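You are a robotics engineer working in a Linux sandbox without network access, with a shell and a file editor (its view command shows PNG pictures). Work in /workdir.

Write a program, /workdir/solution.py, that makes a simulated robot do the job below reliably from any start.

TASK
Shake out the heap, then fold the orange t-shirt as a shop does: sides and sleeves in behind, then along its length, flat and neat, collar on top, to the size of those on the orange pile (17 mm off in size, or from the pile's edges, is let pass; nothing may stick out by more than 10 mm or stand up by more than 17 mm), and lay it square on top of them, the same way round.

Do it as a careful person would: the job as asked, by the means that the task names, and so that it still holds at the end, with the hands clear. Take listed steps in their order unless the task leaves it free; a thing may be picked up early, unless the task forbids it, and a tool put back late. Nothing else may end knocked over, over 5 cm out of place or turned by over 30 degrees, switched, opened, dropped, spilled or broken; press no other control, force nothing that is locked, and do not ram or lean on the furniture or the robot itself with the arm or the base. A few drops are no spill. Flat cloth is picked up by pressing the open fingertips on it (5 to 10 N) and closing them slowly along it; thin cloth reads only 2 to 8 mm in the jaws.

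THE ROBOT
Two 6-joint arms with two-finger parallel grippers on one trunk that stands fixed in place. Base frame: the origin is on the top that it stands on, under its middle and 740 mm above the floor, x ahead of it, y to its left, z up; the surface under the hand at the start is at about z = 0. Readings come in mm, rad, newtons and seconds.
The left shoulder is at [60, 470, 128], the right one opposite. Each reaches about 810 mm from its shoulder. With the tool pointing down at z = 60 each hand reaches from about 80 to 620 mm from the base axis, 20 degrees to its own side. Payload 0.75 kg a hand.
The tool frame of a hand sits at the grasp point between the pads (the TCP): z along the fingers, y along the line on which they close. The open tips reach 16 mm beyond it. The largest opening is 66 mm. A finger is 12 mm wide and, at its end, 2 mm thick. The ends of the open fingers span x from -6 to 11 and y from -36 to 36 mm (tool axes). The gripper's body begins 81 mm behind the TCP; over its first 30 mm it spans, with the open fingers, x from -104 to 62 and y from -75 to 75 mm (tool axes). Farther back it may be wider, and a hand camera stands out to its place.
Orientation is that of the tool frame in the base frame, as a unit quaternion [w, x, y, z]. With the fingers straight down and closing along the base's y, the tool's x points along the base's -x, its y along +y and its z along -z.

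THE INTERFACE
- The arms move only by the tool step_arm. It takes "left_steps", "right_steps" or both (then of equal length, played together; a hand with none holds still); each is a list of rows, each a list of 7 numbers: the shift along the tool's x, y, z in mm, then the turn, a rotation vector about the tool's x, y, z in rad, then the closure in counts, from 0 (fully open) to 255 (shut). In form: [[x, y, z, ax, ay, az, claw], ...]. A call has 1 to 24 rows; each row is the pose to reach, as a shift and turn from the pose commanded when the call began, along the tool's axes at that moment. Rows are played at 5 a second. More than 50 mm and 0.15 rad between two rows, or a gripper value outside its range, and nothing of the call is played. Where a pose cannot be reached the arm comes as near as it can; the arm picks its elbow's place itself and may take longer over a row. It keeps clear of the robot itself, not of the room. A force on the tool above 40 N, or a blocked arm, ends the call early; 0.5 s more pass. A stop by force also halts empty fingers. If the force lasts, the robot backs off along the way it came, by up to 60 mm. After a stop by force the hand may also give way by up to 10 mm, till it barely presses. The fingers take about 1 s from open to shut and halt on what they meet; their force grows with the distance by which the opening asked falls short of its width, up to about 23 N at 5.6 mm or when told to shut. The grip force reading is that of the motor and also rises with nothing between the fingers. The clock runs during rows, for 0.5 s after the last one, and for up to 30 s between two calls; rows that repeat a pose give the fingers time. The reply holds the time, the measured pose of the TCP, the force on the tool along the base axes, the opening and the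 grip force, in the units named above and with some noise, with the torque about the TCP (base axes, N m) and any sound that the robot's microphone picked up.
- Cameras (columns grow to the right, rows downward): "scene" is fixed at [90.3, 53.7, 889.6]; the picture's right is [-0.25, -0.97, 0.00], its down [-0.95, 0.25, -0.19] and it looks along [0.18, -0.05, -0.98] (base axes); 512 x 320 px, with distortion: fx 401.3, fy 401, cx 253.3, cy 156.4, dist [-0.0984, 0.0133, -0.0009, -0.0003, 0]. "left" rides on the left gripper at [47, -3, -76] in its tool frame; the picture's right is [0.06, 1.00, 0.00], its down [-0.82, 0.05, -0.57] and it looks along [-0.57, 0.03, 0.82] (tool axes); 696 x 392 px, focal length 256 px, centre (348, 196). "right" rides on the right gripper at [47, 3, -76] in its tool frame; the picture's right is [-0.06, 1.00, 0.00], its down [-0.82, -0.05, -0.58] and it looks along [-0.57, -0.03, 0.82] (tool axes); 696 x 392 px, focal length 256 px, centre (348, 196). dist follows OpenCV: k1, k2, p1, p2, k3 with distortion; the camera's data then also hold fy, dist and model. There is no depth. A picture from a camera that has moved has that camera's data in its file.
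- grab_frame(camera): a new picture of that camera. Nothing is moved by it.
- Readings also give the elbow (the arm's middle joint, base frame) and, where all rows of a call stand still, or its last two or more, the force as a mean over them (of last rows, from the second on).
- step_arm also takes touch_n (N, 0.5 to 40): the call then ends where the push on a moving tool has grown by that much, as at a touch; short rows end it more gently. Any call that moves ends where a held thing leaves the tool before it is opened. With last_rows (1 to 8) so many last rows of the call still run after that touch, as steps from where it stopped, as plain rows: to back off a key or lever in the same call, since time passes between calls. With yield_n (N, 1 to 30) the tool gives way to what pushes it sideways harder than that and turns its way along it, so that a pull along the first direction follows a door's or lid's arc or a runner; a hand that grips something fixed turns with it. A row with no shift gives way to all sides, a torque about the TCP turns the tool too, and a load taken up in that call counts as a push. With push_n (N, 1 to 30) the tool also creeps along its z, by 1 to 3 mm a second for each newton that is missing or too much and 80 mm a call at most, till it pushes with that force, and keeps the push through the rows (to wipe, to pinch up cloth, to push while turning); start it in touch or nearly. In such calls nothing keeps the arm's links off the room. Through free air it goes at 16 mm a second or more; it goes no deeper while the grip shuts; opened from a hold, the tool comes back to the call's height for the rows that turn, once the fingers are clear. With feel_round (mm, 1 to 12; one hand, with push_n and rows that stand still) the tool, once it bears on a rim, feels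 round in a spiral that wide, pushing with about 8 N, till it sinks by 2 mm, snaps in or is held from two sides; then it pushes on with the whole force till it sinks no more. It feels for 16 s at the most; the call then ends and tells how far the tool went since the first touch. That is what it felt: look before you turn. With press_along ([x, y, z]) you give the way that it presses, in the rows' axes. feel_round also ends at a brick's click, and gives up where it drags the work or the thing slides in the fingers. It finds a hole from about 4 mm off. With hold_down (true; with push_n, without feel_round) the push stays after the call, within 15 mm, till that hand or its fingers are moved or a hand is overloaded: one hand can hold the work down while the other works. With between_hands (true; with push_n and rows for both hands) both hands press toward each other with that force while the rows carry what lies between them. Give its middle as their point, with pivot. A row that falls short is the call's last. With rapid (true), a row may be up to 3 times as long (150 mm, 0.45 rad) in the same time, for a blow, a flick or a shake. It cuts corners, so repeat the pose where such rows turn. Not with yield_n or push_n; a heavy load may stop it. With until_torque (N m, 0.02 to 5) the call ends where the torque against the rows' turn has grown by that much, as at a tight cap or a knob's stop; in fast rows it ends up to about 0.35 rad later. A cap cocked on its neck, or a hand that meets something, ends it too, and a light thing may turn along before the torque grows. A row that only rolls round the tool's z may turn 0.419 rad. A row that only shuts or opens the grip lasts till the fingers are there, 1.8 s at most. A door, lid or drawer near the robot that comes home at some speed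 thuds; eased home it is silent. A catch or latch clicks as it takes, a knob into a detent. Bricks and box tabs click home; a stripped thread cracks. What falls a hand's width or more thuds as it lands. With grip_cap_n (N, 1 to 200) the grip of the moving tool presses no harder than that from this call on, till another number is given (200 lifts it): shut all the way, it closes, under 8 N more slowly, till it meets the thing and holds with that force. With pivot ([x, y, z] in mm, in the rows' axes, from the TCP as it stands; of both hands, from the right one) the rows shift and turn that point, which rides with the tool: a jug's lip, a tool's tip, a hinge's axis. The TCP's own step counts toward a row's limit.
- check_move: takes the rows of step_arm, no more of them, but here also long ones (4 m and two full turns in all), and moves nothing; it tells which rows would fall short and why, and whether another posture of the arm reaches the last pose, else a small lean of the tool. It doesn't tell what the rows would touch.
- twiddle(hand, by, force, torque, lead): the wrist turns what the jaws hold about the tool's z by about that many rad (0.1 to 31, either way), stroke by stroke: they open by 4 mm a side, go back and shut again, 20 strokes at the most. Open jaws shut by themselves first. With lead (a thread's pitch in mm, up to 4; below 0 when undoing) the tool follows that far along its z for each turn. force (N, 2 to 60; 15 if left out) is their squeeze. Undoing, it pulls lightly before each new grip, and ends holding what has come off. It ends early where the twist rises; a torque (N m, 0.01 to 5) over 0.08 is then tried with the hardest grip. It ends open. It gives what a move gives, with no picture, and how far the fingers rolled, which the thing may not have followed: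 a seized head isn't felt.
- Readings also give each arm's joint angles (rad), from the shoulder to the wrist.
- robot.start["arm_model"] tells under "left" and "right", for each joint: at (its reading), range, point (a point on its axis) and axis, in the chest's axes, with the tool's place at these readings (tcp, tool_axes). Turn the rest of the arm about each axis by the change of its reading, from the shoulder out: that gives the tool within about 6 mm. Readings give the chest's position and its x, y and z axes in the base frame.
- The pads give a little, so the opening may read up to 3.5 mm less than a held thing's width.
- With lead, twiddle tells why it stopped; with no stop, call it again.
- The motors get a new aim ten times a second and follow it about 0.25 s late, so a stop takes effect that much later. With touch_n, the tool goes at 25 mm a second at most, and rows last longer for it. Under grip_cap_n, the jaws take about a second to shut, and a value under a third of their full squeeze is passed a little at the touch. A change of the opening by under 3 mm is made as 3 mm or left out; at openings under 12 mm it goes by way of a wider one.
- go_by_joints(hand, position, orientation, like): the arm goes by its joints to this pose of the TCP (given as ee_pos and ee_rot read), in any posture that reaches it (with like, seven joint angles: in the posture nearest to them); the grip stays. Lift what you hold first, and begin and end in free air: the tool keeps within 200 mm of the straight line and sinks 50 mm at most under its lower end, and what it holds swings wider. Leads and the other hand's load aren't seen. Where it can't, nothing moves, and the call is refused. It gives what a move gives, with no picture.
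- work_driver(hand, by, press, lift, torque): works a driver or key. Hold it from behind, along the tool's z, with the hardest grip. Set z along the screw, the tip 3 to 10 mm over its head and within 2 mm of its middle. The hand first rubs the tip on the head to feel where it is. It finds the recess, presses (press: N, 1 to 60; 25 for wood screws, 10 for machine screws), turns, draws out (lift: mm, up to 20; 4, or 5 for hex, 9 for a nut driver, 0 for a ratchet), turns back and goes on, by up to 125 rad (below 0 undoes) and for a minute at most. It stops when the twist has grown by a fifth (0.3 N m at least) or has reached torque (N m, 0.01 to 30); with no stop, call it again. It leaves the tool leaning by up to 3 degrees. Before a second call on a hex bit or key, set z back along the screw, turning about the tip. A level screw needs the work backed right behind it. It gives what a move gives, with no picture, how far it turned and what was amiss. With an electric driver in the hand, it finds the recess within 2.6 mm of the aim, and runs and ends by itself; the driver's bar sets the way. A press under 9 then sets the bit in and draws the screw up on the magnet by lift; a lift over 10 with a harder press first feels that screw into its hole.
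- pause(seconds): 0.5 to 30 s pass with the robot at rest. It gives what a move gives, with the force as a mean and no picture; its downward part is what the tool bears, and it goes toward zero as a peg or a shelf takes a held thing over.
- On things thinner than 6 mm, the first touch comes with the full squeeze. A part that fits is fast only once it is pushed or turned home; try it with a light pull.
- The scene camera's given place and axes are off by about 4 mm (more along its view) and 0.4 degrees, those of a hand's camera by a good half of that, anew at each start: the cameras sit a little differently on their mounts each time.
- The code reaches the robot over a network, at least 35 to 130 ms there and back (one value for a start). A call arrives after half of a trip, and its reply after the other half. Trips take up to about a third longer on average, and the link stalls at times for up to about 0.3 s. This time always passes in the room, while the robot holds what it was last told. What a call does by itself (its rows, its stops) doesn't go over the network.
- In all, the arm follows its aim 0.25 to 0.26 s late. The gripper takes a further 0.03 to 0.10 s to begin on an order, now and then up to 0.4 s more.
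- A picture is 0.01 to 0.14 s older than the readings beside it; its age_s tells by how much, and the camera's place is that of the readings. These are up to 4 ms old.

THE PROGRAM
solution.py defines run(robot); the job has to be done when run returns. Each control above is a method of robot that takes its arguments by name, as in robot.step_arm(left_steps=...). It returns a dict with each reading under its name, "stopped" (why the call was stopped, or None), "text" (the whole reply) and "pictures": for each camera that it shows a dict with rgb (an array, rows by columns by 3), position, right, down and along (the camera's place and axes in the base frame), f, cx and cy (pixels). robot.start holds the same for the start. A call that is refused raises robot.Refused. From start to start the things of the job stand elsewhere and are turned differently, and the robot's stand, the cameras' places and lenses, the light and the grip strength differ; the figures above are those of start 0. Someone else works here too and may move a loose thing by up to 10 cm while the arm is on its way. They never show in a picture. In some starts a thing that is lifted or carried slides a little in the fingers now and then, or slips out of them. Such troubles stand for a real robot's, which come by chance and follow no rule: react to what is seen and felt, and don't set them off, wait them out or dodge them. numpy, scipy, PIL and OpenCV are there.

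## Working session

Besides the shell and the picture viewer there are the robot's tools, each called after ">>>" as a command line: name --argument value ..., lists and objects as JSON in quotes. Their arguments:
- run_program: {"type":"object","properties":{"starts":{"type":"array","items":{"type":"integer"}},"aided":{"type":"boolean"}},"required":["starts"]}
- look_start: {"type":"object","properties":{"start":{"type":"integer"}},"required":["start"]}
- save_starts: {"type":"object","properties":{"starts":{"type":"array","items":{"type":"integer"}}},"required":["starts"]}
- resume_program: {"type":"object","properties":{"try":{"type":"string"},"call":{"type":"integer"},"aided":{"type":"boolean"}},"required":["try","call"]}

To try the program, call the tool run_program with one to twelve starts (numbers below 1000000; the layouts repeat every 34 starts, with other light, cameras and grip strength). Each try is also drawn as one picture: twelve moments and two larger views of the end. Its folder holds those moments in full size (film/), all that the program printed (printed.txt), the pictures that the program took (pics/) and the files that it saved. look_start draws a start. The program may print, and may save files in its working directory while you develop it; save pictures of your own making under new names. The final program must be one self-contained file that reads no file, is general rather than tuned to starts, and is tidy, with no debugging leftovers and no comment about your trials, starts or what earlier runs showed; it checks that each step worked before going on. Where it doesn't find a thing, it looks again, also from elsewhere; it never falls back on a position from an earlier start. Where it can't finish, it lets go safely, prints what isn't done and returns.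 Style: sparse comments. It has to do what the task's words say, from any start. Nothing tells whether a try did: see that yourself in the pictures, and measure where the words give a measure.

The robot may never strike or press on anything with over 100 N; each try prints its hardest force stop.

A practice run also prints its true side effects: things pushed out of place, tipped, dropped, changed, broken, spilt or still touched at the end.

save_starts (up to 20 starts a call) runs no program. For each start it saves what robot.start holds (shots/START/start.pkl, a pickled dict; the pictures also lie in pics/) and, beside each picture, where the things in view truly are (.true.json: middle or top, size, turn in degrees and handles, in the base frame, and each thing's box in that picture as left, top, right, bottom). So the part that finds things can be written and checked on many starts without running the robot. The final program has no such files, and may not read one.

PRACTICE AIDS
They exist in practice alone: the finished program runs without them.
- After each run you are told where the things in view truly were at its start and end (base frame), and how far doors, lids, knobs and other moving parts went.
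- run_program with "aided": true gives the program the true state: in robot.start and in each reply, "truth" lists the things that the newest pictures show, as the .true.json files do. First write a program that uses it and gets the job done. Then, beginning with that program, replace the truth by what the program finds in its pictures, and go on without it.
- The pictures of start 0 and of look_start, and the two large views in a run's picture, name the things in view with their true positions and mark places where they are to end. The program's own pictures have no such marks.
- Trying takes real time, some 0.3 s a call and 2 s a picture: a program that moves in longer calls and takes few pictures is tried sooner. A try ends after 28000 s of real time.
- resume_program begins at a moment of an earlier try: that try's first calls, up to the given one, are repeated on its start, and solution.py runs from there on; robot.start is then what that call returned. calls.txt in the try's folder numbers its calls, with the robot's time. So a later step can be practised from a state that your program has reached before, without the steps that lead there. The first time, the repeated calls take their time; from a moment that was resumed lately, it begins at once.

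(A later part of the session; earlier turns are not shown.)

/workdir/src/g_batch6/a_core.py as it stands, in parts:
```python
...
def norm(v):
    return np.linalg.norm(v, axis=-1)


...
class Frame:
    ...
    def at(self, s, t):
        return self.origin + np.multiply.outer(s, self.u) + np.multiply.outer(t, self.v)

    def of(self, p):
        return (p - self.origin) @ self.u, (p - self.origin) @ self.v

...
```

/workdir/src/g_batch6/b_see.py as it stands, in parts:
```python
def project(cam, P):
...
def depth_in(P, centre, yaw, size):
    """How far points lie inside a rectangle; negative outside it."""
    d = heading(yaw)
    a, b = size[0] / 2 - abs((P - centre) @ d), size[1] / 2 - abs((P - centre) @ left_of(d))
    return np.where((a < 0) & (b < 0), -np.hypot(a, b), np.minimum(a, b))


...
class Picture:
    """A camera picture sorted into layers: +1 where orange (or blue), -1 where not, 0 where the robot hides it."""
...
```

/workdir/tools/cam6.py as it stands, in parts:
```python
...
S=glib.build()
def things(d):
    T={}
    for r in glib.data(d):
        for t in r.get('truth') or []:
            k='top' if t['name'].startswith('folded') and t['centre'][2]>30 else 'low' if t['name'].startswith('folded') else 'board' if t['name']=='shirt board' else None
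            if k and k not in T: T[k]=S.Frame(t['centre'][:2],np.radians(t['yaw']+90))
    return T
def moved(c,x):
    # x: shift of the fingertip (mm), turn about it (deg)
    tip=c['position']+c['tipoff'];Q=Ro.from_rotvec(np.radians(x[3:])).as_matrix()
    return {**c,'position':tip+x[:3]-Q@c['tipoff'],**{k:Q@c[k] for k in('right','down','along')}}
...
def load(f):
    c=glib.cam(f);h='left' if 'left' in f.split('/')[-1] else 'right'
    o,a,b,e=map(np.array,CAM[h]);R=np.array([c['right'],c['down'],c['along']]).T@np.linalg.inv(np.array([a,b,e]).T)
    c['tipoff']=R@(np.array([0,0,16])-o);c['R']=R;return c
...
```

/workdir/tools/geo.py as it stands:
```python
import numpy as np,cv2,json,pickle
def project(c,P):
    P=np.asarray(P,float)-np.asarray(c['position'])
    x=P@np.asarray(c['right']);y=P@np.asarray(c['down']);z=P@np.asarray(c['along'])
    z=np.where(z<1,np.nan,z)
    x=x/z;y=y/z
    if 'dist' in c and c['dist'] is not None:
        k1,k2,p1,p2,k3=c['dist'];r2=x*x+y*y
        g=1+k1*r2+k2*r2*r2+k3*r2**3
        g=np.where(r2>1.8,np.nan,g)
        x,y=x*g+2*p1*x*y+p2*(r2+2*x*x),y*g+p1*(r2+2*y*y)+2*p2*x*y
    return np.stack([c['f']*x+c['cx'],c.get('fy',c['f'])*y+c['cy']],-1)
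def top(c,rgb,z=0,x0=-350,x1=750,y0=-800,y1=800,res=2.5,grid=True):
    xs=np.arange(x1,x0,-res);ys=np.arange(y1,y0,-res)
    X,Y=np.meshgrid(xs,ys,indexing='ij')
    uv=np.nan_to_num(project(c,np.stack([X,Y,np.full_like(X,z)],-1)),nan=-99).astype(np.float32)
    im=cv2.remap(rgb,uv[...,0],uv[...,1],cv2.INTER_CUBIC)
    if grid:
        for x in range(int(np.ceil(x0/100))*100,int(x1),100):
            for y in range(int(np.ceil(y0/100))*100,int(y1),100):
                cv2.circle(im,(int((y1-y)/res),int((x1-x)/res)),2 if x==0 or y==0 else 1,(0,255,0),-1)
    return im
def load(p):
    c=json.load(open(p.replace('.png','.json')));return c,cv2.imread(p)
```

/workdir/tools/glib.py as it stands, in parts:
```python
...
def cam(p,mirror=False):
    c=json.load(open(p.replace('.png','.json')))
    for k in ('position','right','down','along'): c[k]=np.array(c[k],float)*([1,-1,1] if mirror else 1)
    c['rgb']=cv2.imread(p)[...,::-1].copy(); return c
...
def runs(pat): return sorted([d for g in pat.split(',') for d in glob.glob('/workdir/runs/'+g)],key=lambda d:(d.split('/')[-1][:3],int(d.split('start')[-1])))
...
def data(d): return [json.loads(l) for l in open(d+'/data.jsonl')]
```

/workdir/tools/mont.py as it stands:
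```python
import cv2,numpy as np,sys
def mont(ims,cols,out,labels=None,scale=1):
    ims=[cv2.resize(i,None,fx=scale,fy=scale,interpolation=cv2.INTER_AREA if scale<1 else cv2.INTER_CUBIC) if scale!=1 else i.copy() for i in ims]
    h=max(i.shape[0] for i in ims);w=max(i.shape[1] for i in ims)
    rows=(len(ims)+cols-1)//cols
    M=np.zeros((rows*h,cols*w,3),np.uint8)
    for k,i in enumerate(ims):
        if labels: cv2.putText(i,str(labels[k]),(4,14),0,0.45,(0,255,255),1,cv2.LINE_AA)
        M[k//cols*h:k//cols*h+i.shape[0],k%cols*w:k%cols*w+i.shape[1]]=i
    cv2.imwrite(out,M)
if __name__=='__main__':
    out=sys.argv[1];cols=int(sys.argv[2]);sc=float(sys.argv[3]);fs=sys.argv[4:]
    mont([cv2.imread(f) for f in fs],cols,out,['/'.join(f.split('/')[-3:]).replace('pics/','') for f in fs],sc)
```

View /workdir/view/a.png

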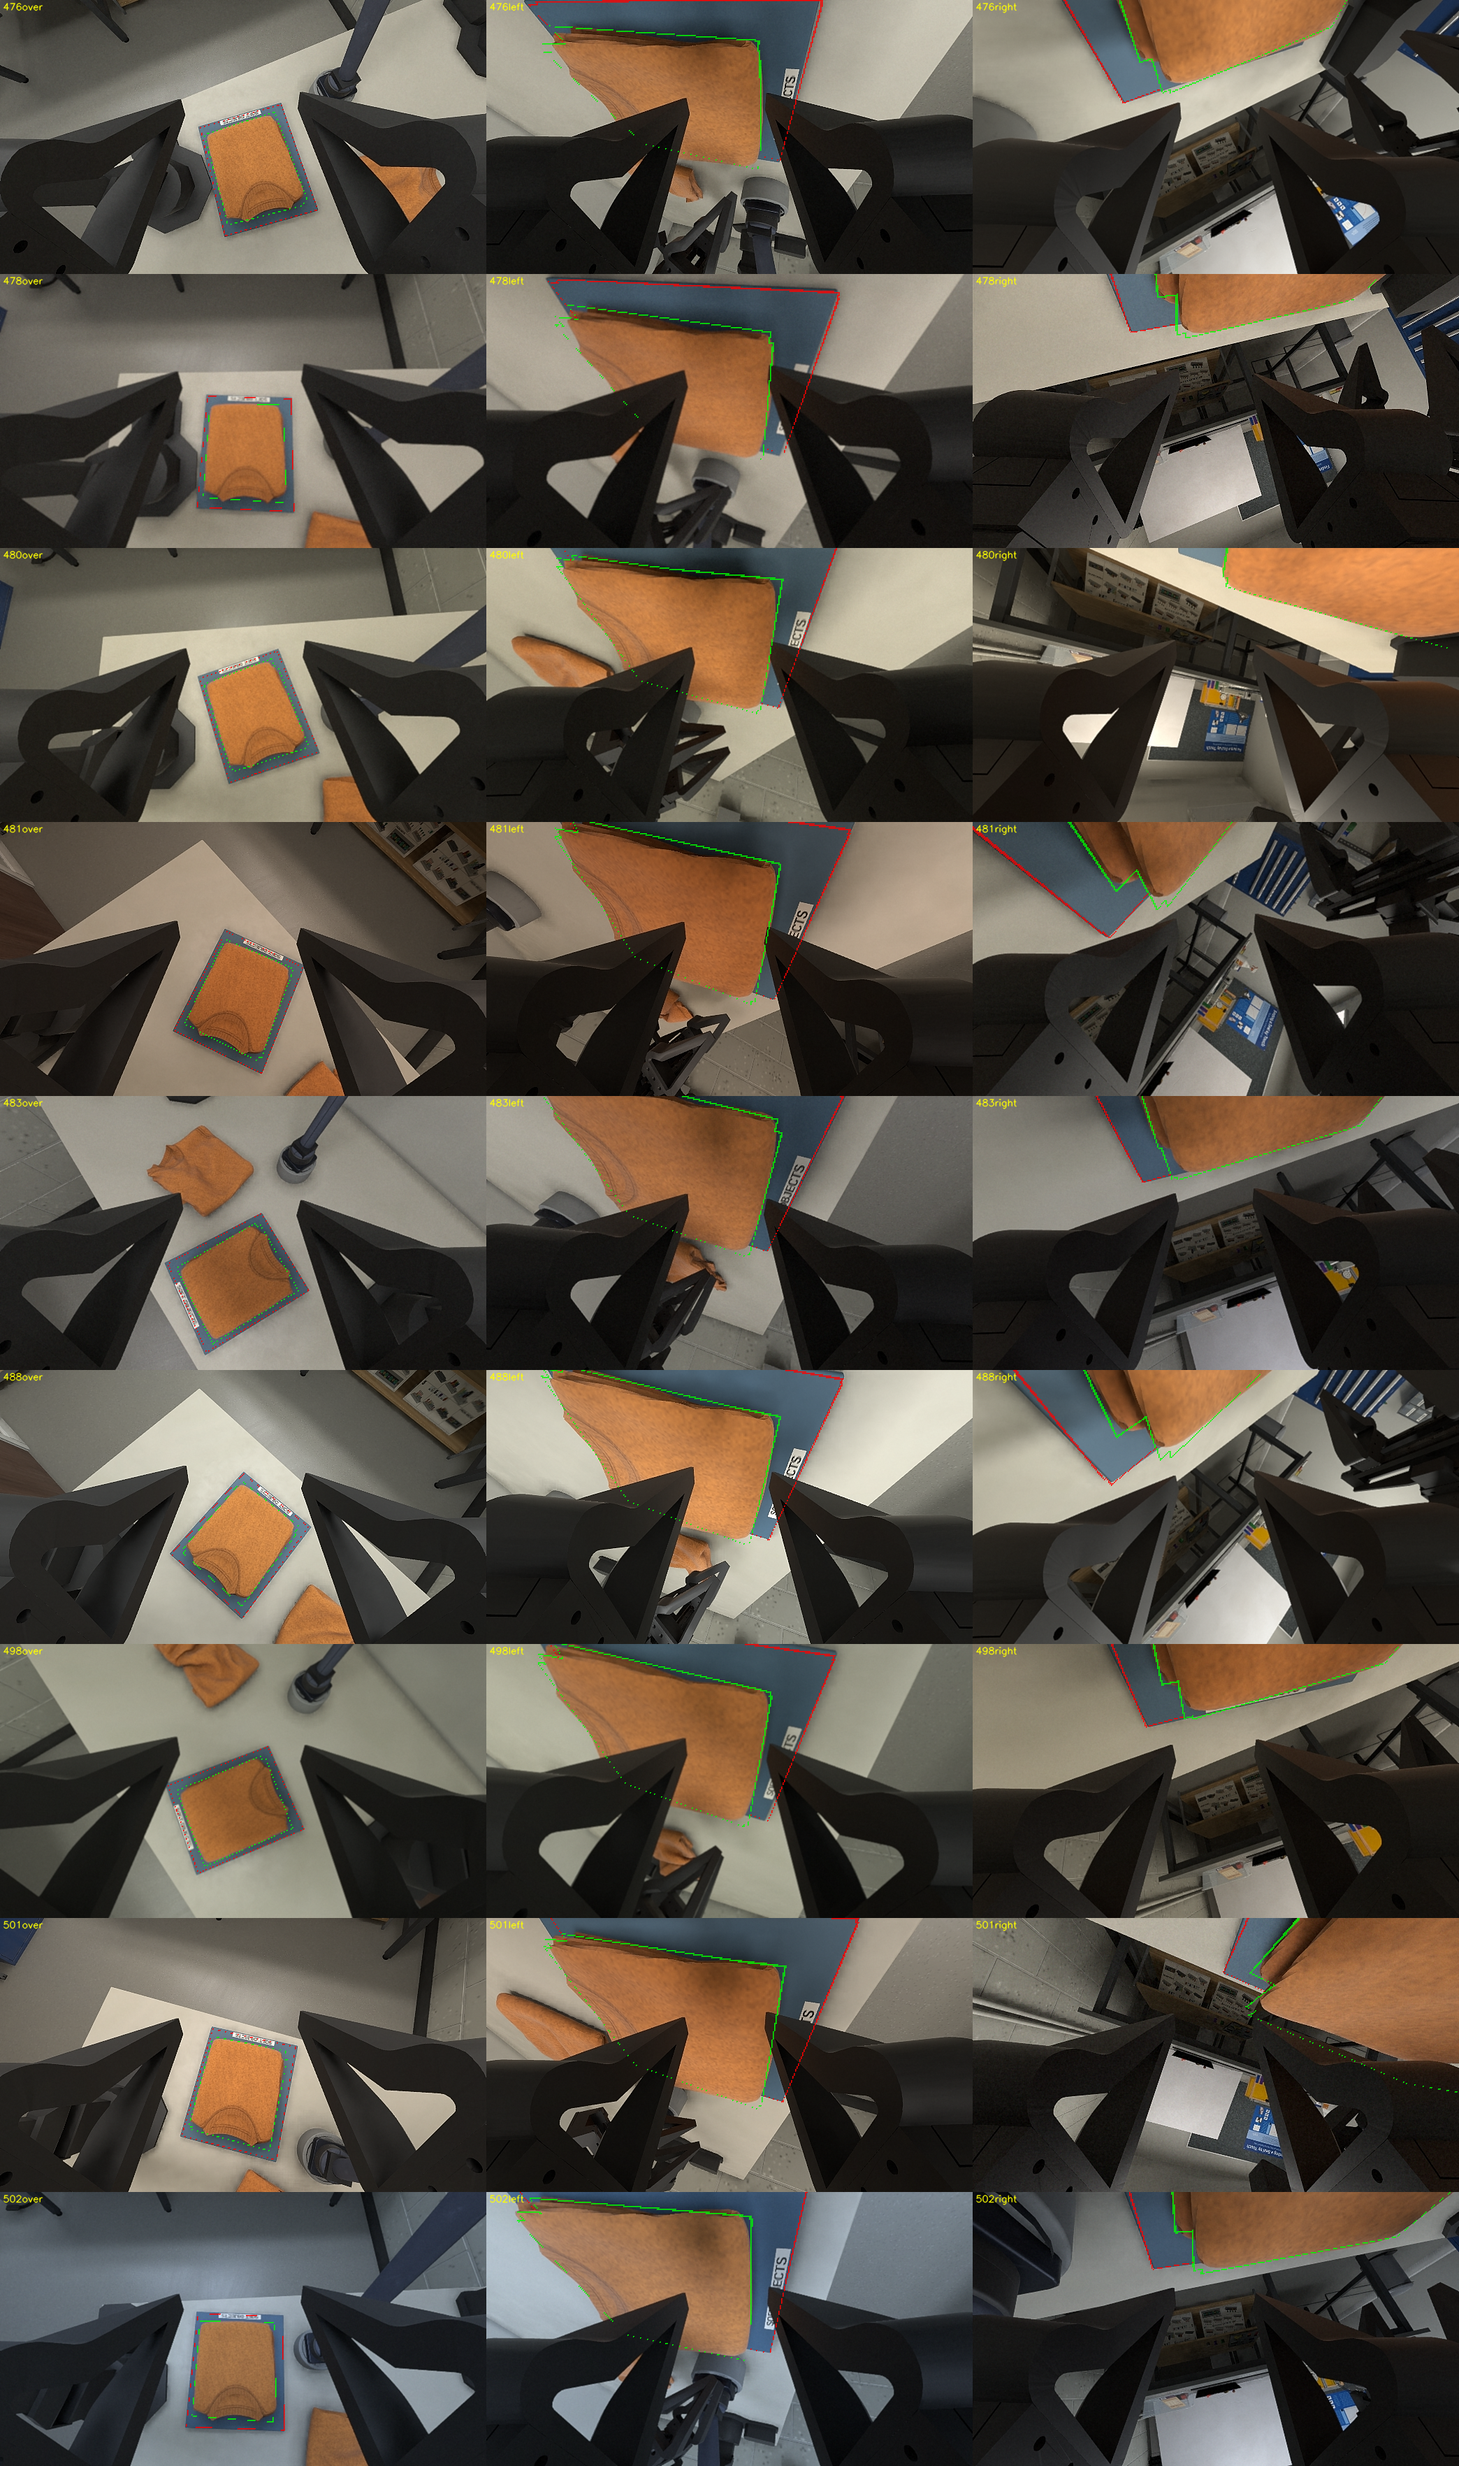

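```bash
cd /workdir; cat > tools/pileshape.py <<'E'
import sys; sys.path.insert(0,'/workdir/tools')
import glib,numpy as np,re,glob,cv2,json
from scipy.optimize import least_squares
from cam6 import S,things,moved,load
from mont import mont
def back(c,uv,z):
    D=((uv[:,:1]-c['cx'])/c['f'])*c['right']+((uv[:,1:]-c['cy'])/c['f'])*c['down']+c['along']
    return c['position'][:2]+D[:,:2]*((z-c['position'][2])/D[:,2])[:,None]
masks=[];ims=[];lab=[]
for d in glib.runs('026_*,027_*,024_*,022_*'):
    T=things(d)
    if len(T)<3: continue
    f=[f for f in sorted(glob.glob(d+'/pics/*.png')) if 'scene' not in f and not f.split('/')[-1].startswith('000')]
    f=[x for x in f[:3] if S.norm(glib.cam(x)['position'][:2]-T['top'].origin)<120]
    if not f: continue
    c=load(f[0]);pic=S.Picture(c);B=pic.layers['blue'];O=pic.layers['orange']
    up=cv2.resize(np.maximum(B,O),None,fx=4,fy=4,interpolation=cv2.INTER_LINEAR)
    cs=cv2.findContours((up>0).astype(np.uint8),cv2.RETR_EXTERNAL,cv2.CHAIN_APPROX_NONE)[0]
    ctr=S.project(c,np.r_[T['top'].origin,30])*4
    k=[k for k in cs if cv2.pointPolygonTest(k,tuple(map(float,ctr)),False)>0]
    if not k: continue
    uv=(k[0][::4,0]+.5)/4-.5;ii=np.round(uv).astype(int);uv=uv[cv2.erode(pic.layers['seen'],np.ones((5,5)))[ii[:,1],ii[:,0]]>.5]
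    def res(x): return np.r_[S.depth_in(back(moved(c,np.r_[0,0,x[0],x[1:]]),uv,8),T['board'].origin,T['board'].yaw,S.BOARD),0.01*x]
    x=least_squares(res,np.zeros(4),loss='soft_l1').x;x=least_squares(res,x,loss='cauchy').x
    e=np.median(abs(res(x)))
    print(d.split('start')[-1],np.round(x,1),round(e,2),'low',np.round(T['top'].of(T['low'].origin)),round(np.degrees(T['low'].yaw-T['top'].yaw)),'board',np.round(T['top'].of(T['board'].origin)),round(np.degrees(T['board'].yaw-T['top'].yaw)))
    if e>1: continue
    m=moved(c,np.r_[0,0,x[0],x[1:]]);pic.cam=m
    k=np.arange(150,-150,-.5);Tt,Sx=np.meshgrid(k,k,indexing='ij');P=T['top'].at(Sx,Tt)
    masks.append(pic.at(P,40))
    uv=S.project(m,np.concatenate([P,np.full(P.shape[:-1]+(1,),45)],-1)).astype(np.float32);ims.append(cv2.remap(c['rgb'][...,::-1].copy(),uv,None,cv2.INTER_CUBIC).astype(float))
M=np.percentile(masks,25,axis=0)>0
for t in range(115,-120,-10):
    r=M[int((150-t)*2)];ii=np.flatnonzero(r);print(t,(150-ii[0]/2,150-ii[-1]/2) if len(ii) else None)
for s in range(90,-91,-10):
    r=M[:,int((150-s)*2)];ii=np.flatnonzero(r);print('s',s,(150-ii[0]/2,150-ii[-1]/2) if len(ii) else None)
im=np.mean(ims,0).astype(np.uint8);im=np.clip(im*1.4,0,255).astype(np.uint8)
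cv2.rectangle(im,(300-189,300-229),(300+189,300+229),(0,255,0));cv2.imwrite('/workdir/view/a.png',im)
E
time OMP_NUM_THREADS=1 python3 tools/pileshape.py
```

```text
170 [ 4.5  0.2  1.1 -3.5] 0.3 low [-1. 10.] -3 board [ 5. -3.] -2
171 [99.7 -1.3 -0.5  0.5] 1.47 low [6. 8.] -2 board [ 5. -3.] -1
172 [13.3  3.   3.3  1.5] 0.2 low [ 1. 10.] -2 board [ 5. -3.] -1
173 [ 7.2 -1.8 -2.1 -1.7] 0.2 low [ 7. 13.] -2 board [ 4. -2.] -1
174 [96.8 -0.2 -0.1 -0.7] 1.61 low [ 8. 12.] -2 board [ 5. -3.] -1
177 [13.7 -3.2  1.9 -1. ] 0.23 low [-2. 10.] -2 board [ 5. -3.] -1
180 [84.8  1.5 -0.2 -4.1] 1.51 low [-0. 10.] -2 board [ 5. -2.] -1
182 [97.8 -0.2  0.6 -2.7] 1.78 low [ 6. 13.] -2 board [ 4. -4.] -1
191 [11.4  2.8 -0.9 -3.6] 0.18 low [ 6. 11.] -2 board [ 5. -4.] -1
195 [87.7  2.9  4.   0.1] 1.34 low [ 6. 12.] -2 board [ 5. -4.] -1
198 [98.3 -3.5 -4.9  0.4] 1.66 low [ 7. 13.] -3 board [ 4. -3.] -1
202 [ 4.3 -0.2 -1.3  0.7] 0.23 low [7. 6.] -2 board [ 5. -2.] -1
204 [93.3  1.1  0.7 -5. ] 1.42 low [-1. 10.] -3 board [ 5. -3.] -2
205 [104.1  -0.2   0.3  -0.2] 1.99 low [6. 8.] -2 board [ 5. -3.] -1
206 [14.3  2.4  3.6  1.7] 0.22 low [ 1. 10.] -2 board [ 5. -3.] -1
208 [96.3  0.4 -0.2 -1.5] 1.49 low [ 8. 12.] -2 board [ 5. -3.] -1
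209 [13.8  2.8  1.1  3.9] 0.28 low [1. 8.] -3 board [ 5. -3.] -2
211 [16.  -3.2  1.3 -1.3] 0.21 low [-2. 10.] -2 board [ 5. -3.] -1
212 [109.3  -2.5  -1.6  -1.9] 2.06 low [ 3. 10.] -2 board [ 5. -3.] -1
214 [ 2.   1.  -0.8 -3. ] 0.23 low [-0. 10.] -2 board [ 5. -2.] -1
216 [101.4  -0.3   1.3  -3.3] 2.28 low [ 6. 13.] -2 board [ 4. -4.] -1
221 [-3.6 -5.8 -2.5  0.1] 0.35 low [8. 6.] -2 board [ 4. -2.] -1
229 [9.2 1.3 3.9 1.5] 0.29 low [ 6. 12.] -2 board [ 5. -4.] -1
232 [96.  -2.1 -5.4  0.1] 1.52 low [ 7. 13.] -3 board [ 4. -3.] -1
476 [ 8.3 -0.3  0.7 -3.3] 0.25 low [-1. 10.] -3 board [ 5. -3.] -2
477 [ 0.  -0.1 -0.3  2.2] 0.2 low [6. 8.] -2 board [ 5. -3.] -1
478 [97.8  3.8  3.2  0.1] 1.43 low [ 1. 10.] -2 board [ 5. -3.] -1
480 [98.7 -0.1 -0.4 -1.2] 1.64 low [ 8. 12.] -2 board [ 5. -3.] -1
481 [ 6.8  2.4 -0.2  3.5] 0.43 low [1. 8.] -3 board [ 5. -3.] -2
483 [17.4 -3.   1.8 -0.8] 0.19 low [-2. 10.] -2 board [ 5. -3.] -1
484 [ 6.4 -4.1 -1.4  0.3] 0.53 low [ 3. 10.] -2 board [ 5. -2.] -1
488 [ 6.8  0.2  0.7 -1.1] 0.21 low [ 7. 13.] -2 board [ 5. -4.] -1
498 [78.   0.3 -1.5 -0.5] 1.6 low [1. 9.] -3 board [ 4. -3.] -1
501 [7.5 2.2 3.6 1.7] 0.3 low [ 6. 12.] -2 board [ 5. -4.] -1
502 [15.2  4.2  3.7 -0.5] 0.4 low [ 1. 10.] -3 board [ 5. -3.] -1
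504 [95.9 -1.8 -5.4 -0.2] 1.46 low [ 7. 13.] -3 board [ 4. -3.] -1
510 [96.   1.1  1.  -4.6] 1.32 low [-1. 10.] -3 board [ 5. -3.] -2
511 [ 3.4 -0.  -0.8  2. ] 0.19 low [6. 8.] -2 board [ 5. -3.] -1
514 [ 6.4  0.2 -0.3 -0.2] 0.23 low [ 8. 12.] -2 board [ 5. -3.] -1
517 [14.2 -3.4  2.  -0.7] 0.23 low [-2. 10.] -2 board [ 5. -3.] -1
115 None
105 (np.float64(60.0), np.float64(-53.0))
95 (np.float64(83.0), np.float64(-70.0))
85 (np.float64(91.0), np.float64(-88.5))
75 (np.float64(92.5), np.float64(-88.0))
65 (np.float64(92.0), np.float64(-88.5))
55 (np.float64(91.5), np.float64(-88.5))
45 (np.float64(91.0), np.float64(-89.0))
35 (np.float64(91.5), np.float64(-89.5))
25 (np.float64(91.5), np.float64(-89.5))
15 (np.float64(91.0), np.float64(-89.5))
5 (np.float64(91.5), np.float64(-88.5))
-5 (np.float64(91.5), np.float64(-88.5))
-15 (np.float64(91.0), np.float64(-88.0))
-25 (np.float64(90.5), np.float64(-88.5))
-35 (np.float64(90.0), np.float64(-87.5))
-45 (np.float64(90.0), np.float64(-87.0))
-55 (np.float64(89.5), np.float64(-87.0))
-65 (np.float64(90.0), np.float64(-87.0))
-75 (np.float64(89.5), np.float64(-86.5))
-85 (np.float64(87.5), np.float64(-86.0))
-95 (np.float64(82.0), np.float64(-84.5))
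-105 (np.float64(77.0), np.float64(-80.0))
-115 None
s 90 (np.float64(87.5), np.float64(-73.5))
s 80 (np.float64(96.5), np.float64(-101.5))
s 70 (np.float64(100.0), np.float64(-107.5))
s 60 (np.float64(105.0), np.float64(-109.0))
s 50 (np.float64(110.0), np.float64(-110.0))
s 40 (np.float64(105.0), np.float64(-111.0))
s 30 (np.float64(102.0), np.float64(-111.5))
s 20 (np.float64(100.0), np.float64(-112.0))
s 10 (np.float64(99.0), np.float64(-112.0))
s 0 (np.float64(98.0), np.float64(-112.0))
s -10 (np.float64(99.0), np.float64(-112.0))
s -20 (np.float64(100.5), np.float64(-111.5))
s -30 (np.float64(103.5), np.float64(-111.0))
s -40 (np.float64(107.0), np.float64(-110.5))
s -50 (np.float64(107.5), np.float64(-110.0))
s -60 (np.float64(98.5), np.float64(-109.0))
s -70 (np.float64(95.0), np.float64(-107.5))
s -80 (np.float64(91.5), np.float64(-105.0))
s -90 None
real	0m11.821s
user	0m6.716s
sys	0m0.843s
```

View /workdir/view/a.png

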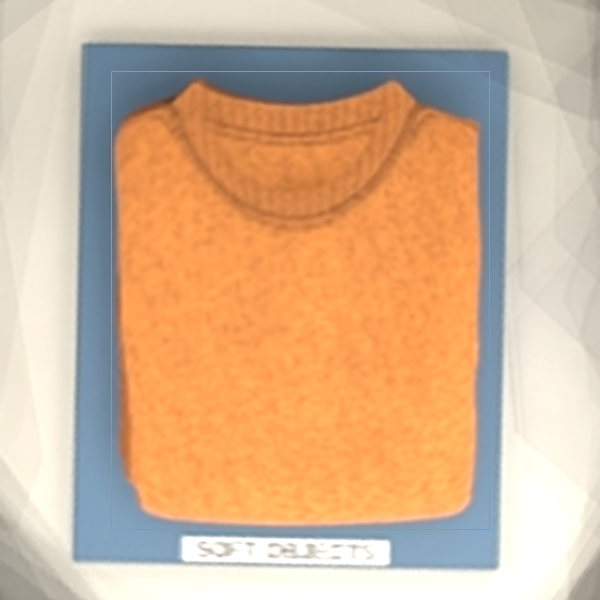

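```bash
cd /workdir; for d in runs/027_*; do echo $d; grep -E "^LAY|^fit|neckline|^line|^GRIP|^apart|stretch|^hem " $d/log.txt | tr '\n' ';' | sed 's/ far [0-9]* extra [0-9]*//g; s/, /,/g; s/GRIP //g; s/;LAY [C-M][^;]*fit/ /g' | cut -c1-1500; echo; done; for f in runs/0[12]*/log.txt; do awk -v d=$f '/^==/{st=$2} /^\[t=/{t=$1} /left the tool/{print d, st, t, $5,$6,$7}' $f; done
```

```text
runs/027_start510
left op 4.1 in 19 side -3;right op 3.6 in 20 side 2;hem [[241.0,-6.0],[307.0,-258.0]] 260;left op 2.2 in 13 side -2;right op 2.2 in 15 side 1;fit 0.87 [ 259. -358.] -0.09;neckline 0.0476;line [[1.0,90.0],[410.0,90.0],[431.0,54.0]] length 410;right op 4.6 in 17 side -1;left op 3.4 in 20 side -2;    stretch 387 -0.3;    stretch 392 6.3;LAY B [222,223,220,281,299,228] fit 0.91;LAY A [216,222,220,293,308,223] fit 0.9  0.9  0.9  0.8  0.94  0.88  0.88  0.84  0.84  0.85  0.85  0.84  0.93;apart 389;fit 0.94 [ 303. -343.] 0.42;neckline 0.0;line [[-2.0,96.0],[414.0,83.0],[435.0,46.0]] length 416;right op 4.1 in 17 side 0;left op 4.1 in 15 side -10;    stretch 396 -0.2;    stretch 398 5.9;LAY B [238,232,213,259,273,224] fit 0.9;LAY A [235,227,213,262,281,213] fit 0.85  0.87  0.86  0.88  0.7  0.82  0.81  0.85  0.83  0.65  0.79  0.78;LAY B [255,248,225,266,279,240] fit 0.75;apart 398;fit 0.82 [ 346. -307.] 0.68;neckline 0.0254;

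runs/027_start511
left op 3.0 in 18 side 1;right op 3.3 in 18 side 2;hem [[287.0,13.0],[372.0,-237.0]] 265;left op 2.6 in 14 side -1;right op 4.1 in 15 side 2;fit 0.81 [ 242. -350.] -0.19;neckline 0.0002;line [[0.0,92.0],[405.0,70.0],[422.0,31.0]] length 406;right op 5.2 in 16 side -2;left op 4.4 in 18 side -1;    stretch 379 -0.1;    stretch 382 7.2;LAY B [257,258,257,316,328,292] fit 0.86;LAY A [258,260,260,322,336,292] fit 0.86  0.85  0.87  0.77  0.85  0.86  0.85  0.85  0.82  0.85  0.85  0.84  0.84;apart 375;fit 0.84 [ 211. -318.] 0.09;neckline 0.0073;line [[0.0,93.0],[414.0,62.0],[427.0,22.0]] length 415;right op 3.3 in 17 side 0;left op 3.3 in 17 side -3;    stretch 387 0.1;    stretch 391 5.3;LAY B [246,244,242,300,314,272] fit 0.91;LAY A [247,248,247,308,321,275] fit 0.89  0.9  0.89  0.88  0.89  0.89  0.88  0.89  0.85  0.88  0.88  0.89  0.88;apart 398;fit 0.88 [ 200. -319.] 0.08;neckline 0.0;

runs/027_start514
left op 4.2 in 21 side -3;right op 3.4 in 18 side -2;hem [[175.0,33.0],[211.0,-225.0]] 261;left op 2.3 in 15 side -3;right op 2.3 in 13 side 0;fit 0.85 [ 280. -360.] -0.1;neckline 0.0643;line [[-0.0,94.0],[413.0,76.0],[432.0,38.0]] length 414;right op 3.0 in 16 side -1;left op 3.4 in 20 side -1;    stretch 397 0.1;    stretch 402 6.6;LAY B [239,242,236,282,298,274] fit 0.91;LAY A [228,236,237,290,308,271] fit 0.88  0.91  0.91  0.74  0.92  0.91  0.9  0.91  0.83  0.91  0.88  0.89  0.9;apart 398;fit 0.89 [ 195. -319.] 0.11;neckline 0.0031;line [[-1.0,95.0],[414.0,69.0],[429.0,30.0]] length 416;right op 4.9 in 18 side -1;left op 3.0 in 18 side -4;    stretch 404 0.3;    stretch 408 5.3;LAY B [244,242,238,275,290,264] fit 0.93;LAY A [246,245,243,278,286,274] fit 0.91  0.91  0.91  0.89  0.89  0.89  0.9  0.89  0.83  0.89  0.9  0.87;LAY B [257,256,251,276,290,294]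 fit 0.87;apart 408;fit 0.87 [ 205. -322.] 0.16;neckline 0.0;

runs/027_start517
left op 3.5 in 19 side -3;right op 3.8 in 16 side -1;hem [[270.0,-23.0],[297.0,-282.0]] 261;left op 2.8 in 14 side -1;right op 2.4 in 13 side -1;fit 0.78 [ 149. -386.] -0.3;neckline 0.0039;line [[2.0,93.0],[405.0,85.0],[426.0,49.0]] length 404;right op 1.8 in 15 side -2;left op 3.1 in 15 side 2;    stretch 380 -1.7;    stretch 384 7.6;LAY B [165,256,220,266,280,242] fit 0.59;LAY A [168,268,230,236,250,236] fit 0.62  0.59  0.61  0.59  0.57  0.62  0.64  0.64  0.68  0.63  0.62  0.69  0.69;apart 383;fit 0.75 [ 326. -418.] 0.65;neckline 0.0126;line [[22.0,95.0],[400.0,110.0],[429.0,79.0]] length 379;right op 3.1 in 15 side 1;left op 3.8 in 18 side -1;    stretch 344 1.0;    stretch 358 6.6;LAY B [190,186,177,176,178,155] fit 0.65;LAY A [201,194,185,176,184,164] fit 0.71  0.65  0.64  0.59  0.61  0.61  0.64  0.64  0.6  0.63  0.61  0.62;LAY A [213,212,201,184,186,158] fit 0.66;apart 365;fit 0.69 [ 317. -401.] 0.54;neckline 0.0023;

runs/011_start196/log.txt flap [t=84.0 9 (right hand):
runs/011_start298/log.txt  [t=6.8 7 (right hand):
runs/011_start434/log.txt  [t=7.4 9 (right hand):
runs/012_start162/log.txt after [t=112.0 1 (right hand):
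runs/016_start41/log.txt flat [t=102.4 4 (right hand):
runs/016_start46/log.txt heap [t=23.5 11 (right hand):
runs/016_start67/log.txt stack [t=162.1 4 (left hand):
runs/016_start68/log.txt heap [t=18.0 9 (right hand):
runs/020_start123/log.txt lifted [t=245.6 9 (left hand):
runs/022_start180/log.txt strip [t=137.2 9 (right hand):
runs/024_start204/log.txt heap [t=23.8 9 (right hand):
runs/024_start214/log.txt heap [t=83.2 9 (left hand):
runs/026_start477/log.txt heap [t=81.7 4 (left hand):
```

```bash
cd /workdir; cat tools/grid.py; python3 tools/grid.py '027_*' 'heap,dropped,flat#0,flat#1,flat#2' -20 640 -560 260 2.2 5
```

```text
import sys; sys.path.insert(0,'/workdir/tools')
from geo import *; from mont import mont; import glib
# grid.py '016_*' 'tag,tag#1,tag#-1' x0 x1 y0 y1 res cols [z]: tagged scene pictures, in the mirrored world
want=sys.argv[2].split(','); a=[float(v) for v in sys.argv[3:]];ims=[];lab=[]
for d in glib.runs(sys.argv[1]):
    T=glib.tags(d)
    for t in want:
        t,_,n=t.partition('#');ks=[x for x in T if x[0]==t]
        if ks and len(ks)>int(n or 0):
            _,f,tr=ks[int(n or 0)];c=glib.cam(f,glib.mirrored(d))
            ims.append(top(c,c['rgb'][...,::-1].copy(),a[6] if len(a)>6 else 0,*a[:5])); lab.append(d.split('start')[-1]+' '+t+' '+tr.split('top ')[-1])
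mont(ims,int(a[5]),'/workdir/view/a.png',lab)
```

View /workdir/view/a.png

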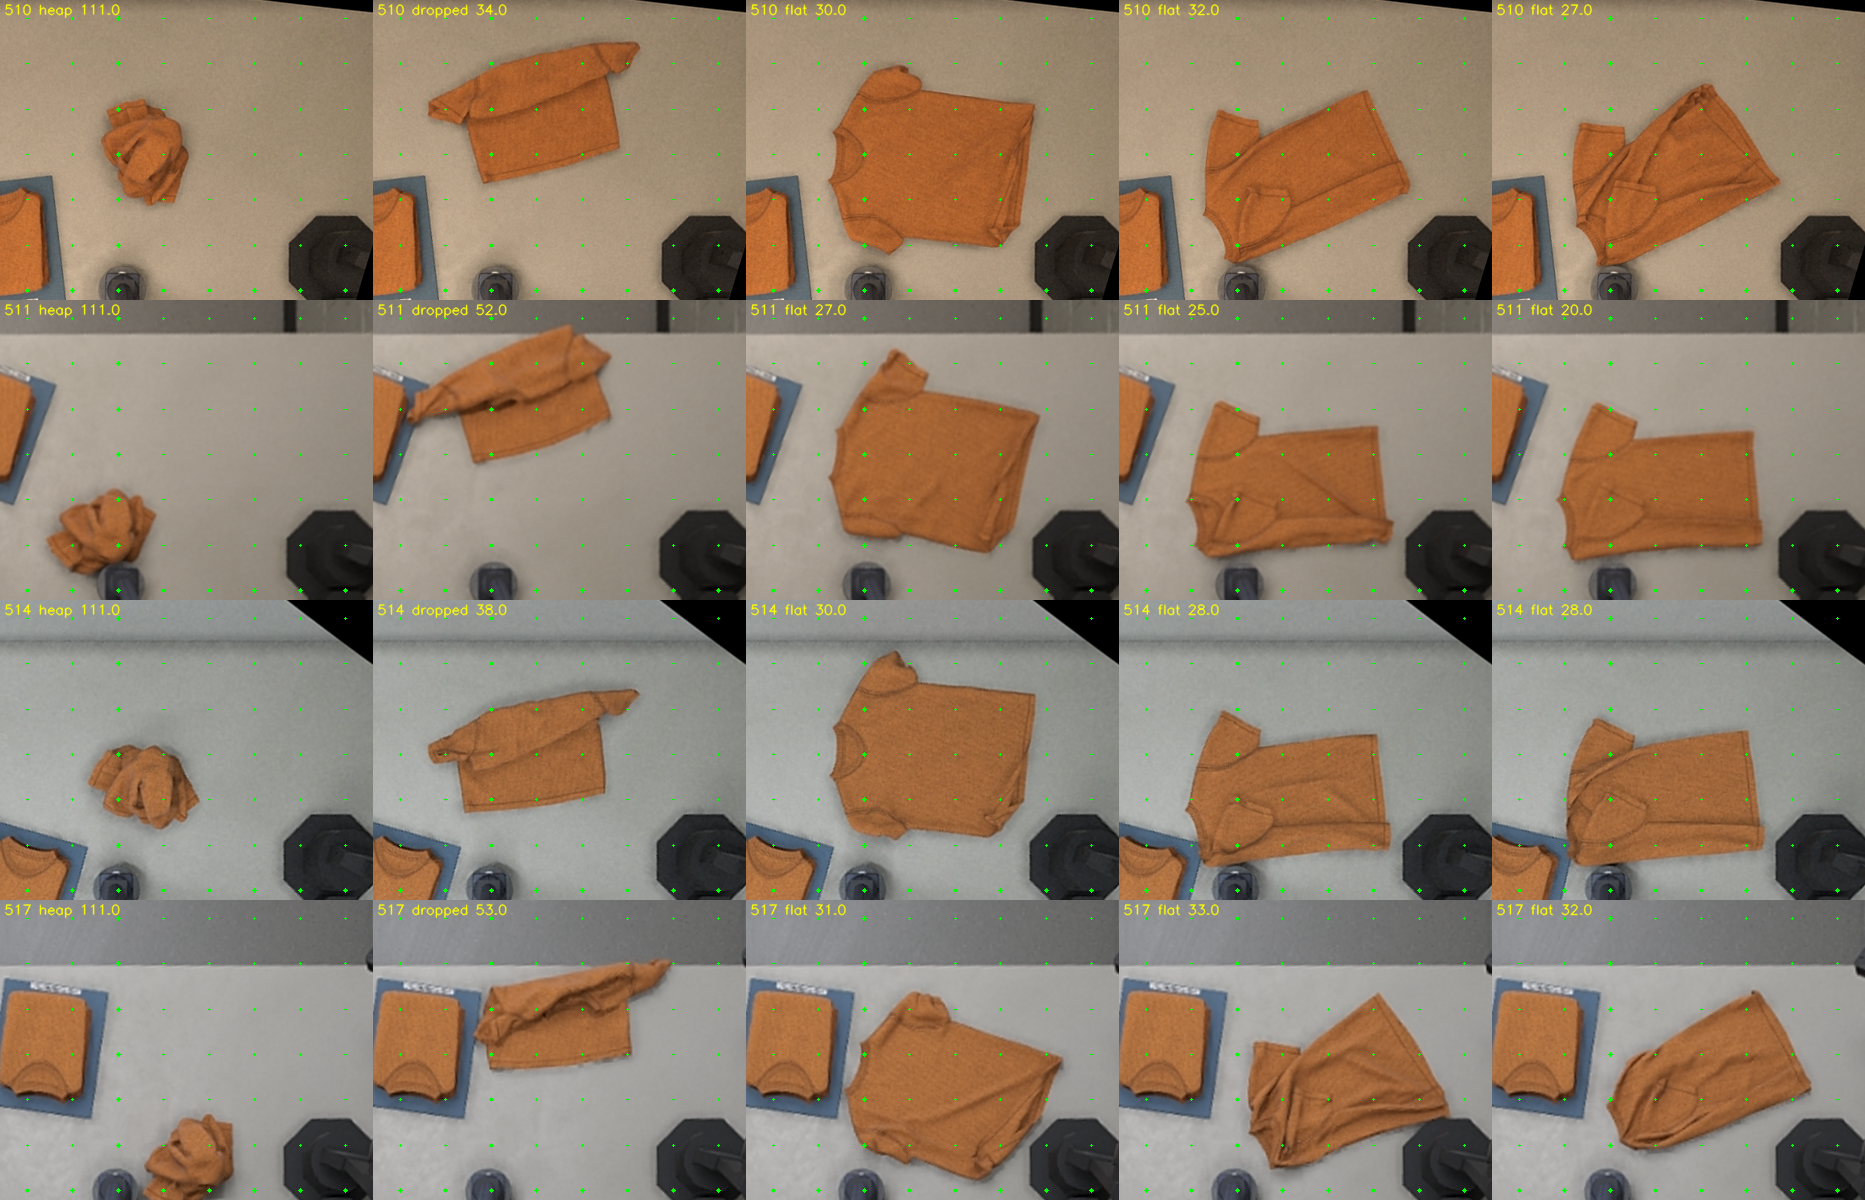

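```bash
cd /workdir; python3 - <<'E'
import sys; sys.path.insert(0,'/workdir/tools')
import glib,numpy as np,os
n=0
for d in glib.runs('01*,02*'):
    if not os.path.exists(d+'/data.jsonl'): continue
    last={};n+=1
    for r in glib.data(d):
        for t in r.get('truth') or []:
            k=t['name']+('top' if t['name'].startswith('folded') and t['centre'][2]>30 else '')
            c=np.array(t['centre'][:2])
            if k in last and np.linalg.norm(c-last[k][0])>15 and (k!='orange t-shirt' or (t['top_z']==last[k][2]==111)): print(d.split('/')[-1],k,last[k][1],r['time'],c-last[k][0])
            last[k]=(c,r['time'],t.get('top_z'))
print(n)
E
sed -n '/^def dry/,$p' tools/fake3.py; cat tools/variants.py tools/build.py
```

```text
016_start37 folded orange t-shirt 61.6 63.0 [  1. -19.]
016_start37 folded orange t-shirttop 61.6 63.0 [  1. -36.]
016_start38 folded orange t-shirt 87.0 87.0 [-16. -33.]
016_start38 folded orange t-shirt 87.0 88.2 [16. 33.]
016_start38 folded orange t-shirttop 85.6 88.2 [-10. -27.]
020_start105 folded orange t-shirttop 62.5 64.1 [  1. -24.]
020_start107 folded orange t-shirttop 253.3 255.2 [-15. -20.]
020_start114 folded orange t-shirttop 237.9 240.2 [-30. -22.]
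022_start173 folded orange t-shirttop 186.5 187.9 [-21.  -1.]
101
def dry(n):
    d=f'/tmp/fk/{n}';os.makedirs(d,exist_ok=True);os.chdir(d)
    for f in('log.txt','data.jsonl'):open(f,'w').close()
    S=types.ModuleType('S');exec(compile(build.source(),'all','exec'),S.__dict__);S.VAR['rounds']=1
    f=Fake(n,S);J=S.Job
    half=np.array([S.HEM,S.ARMPIT,S.CUFF_LOW,S.CUFF,S.SEAM,S.COLLAR,S.NAPE]);whole=np.r_[half,half[::-1]*[1,-1]]
    def draw(job,F,P,lines=()):
        f.cloth=[F.at(*np.array(P,float).T)*job.flip[:2]];f.lines=[F.at(*np.array(l).T)*job.flip[:2] for l in lines]
    def after(name,fn):
        old=getattr(J,name)
        def new(job,*a):
            r=old(job,*a);fn(job,r);return r
        setattr(J,name,new)
    after('shake_out',lambda j,r:draw(j,j.shaken_at,[(105,54),(-176,154),(-200,280),(230,280),(200,220),(175,250)]))
    after('spread',lambda j,r:draw(j,j.spread_at,whole))
    after('turn_over',lambda j,r:draw(j,j.folded_at,whole.clip((0,-92),999)))
    def strip(j,r):
        draw(j,j.folded_at,whole.clip((0,-92),(999,92)))
        def hook(cam):
            if cam=='scene' and j.holding:
                F=j.folded_at;drag=F.of(j.cmd['left'].tip[:2])[0]-293
                draw(j,S.Frame(F.at(drag,0),F.yaw),whole.clip((0,-92),(250,92)));f.drag=drag;f.hook=None
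        f.hook=hook
    after('second_fold',strip)
    def stack(j,F): draw(j,F.moved(-197),whole.clip((197,-92),(999,92)))
    after('third_fold',lambda j,r:stack(j,r.moved(-116)))
    after('tow',lambda j,r:stack(j,j.place(233)))
    t=time.process_time();out=io.StringIO()
    try:
        with contextlib.redirect_stdout(out): S.run(f)
    except Exception: out.write(traceback.format_exc()[-700:])
    try: plot(S,f,n)
    except Exception as e: out.write(repr(e))
    L=open('log.txt').read().split('\n');tg='';res=[]
    for l in L:
        if l.startswith('=='):tg=l[3:].rsplit(' ',1)[0]
        if 'TIGHT' in l and tg and int(l.split()[2])<-3: res.append(tg+':'+l[9:])
    pl=' '.join(l.strip()[6:].replace('cost ','c') for l in L if 'place' in l)
    return f"{n} t={f.t:.0f} cpu={time.process_time()-t-f.cpu:.1f} lim {f.limit:.0f} pile {f.pile.origin.round()} {pl} {[l for l in L if l.startswith(('strip','stack','tow','over','    hidden'))]} strains {[int(l.split()[-1]) for l in L if 'strain' in l]}\n"+''.join('      '+r+'\n' for r in res)+out.getvalue()
if __name__=='__main__':
    from multiprocessing import Pool
    ns=[int(a) for a in sys.argv[1:]] or list(range(34))
    with Pool(min(len(ns),os.cpu_count())) as p:
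        for r in p.imap(dry,ns): print(r,end='')
    from mont import mont
    mont([cv2.imread(f'/tmp/fk/{n}/plan.png') for n in ns],6,'/workdir/view/a.png',['']*len(ns))
import sys,pickle,numpy as np
# variants.py "{start:{...},...}"
V=eval(sys.argv[1]);ids={}
for k,n in enumerate(V):
    ids[int(np.asarray(pickle.load(open(f'/workdir/shots/{n}/start.pkl','rb'))['pictures']['scene']['position']).dot([7,13,29]))]=k
assert len(ids)==len(V)
open('/workdir/g/z_variants.txt','w').write(f'VARIANTS = {list(V.values())}\nIDS = {ids}\n')
import glob,sys,re
def source(debug=True):
    parts=[open(f).read() for f in sorted(glob.glob('/workdir/g/[a-y]_*.py'))]
    s=''.join(parts)
    if debug: return s+open('/workdir/g/z_debug.py').read()+(open('/workdir/g/z_variants.txt').read() if len(glob.glob('/workdir/g/z_variants.txt')) else '')
    return ''.join(l for l in s.splitlines(True) if '# DEBUG' not in l)
if __name__=='__main__':
    open('/workdir/solution.py','w').write(source('final' not in sys.argv))
```

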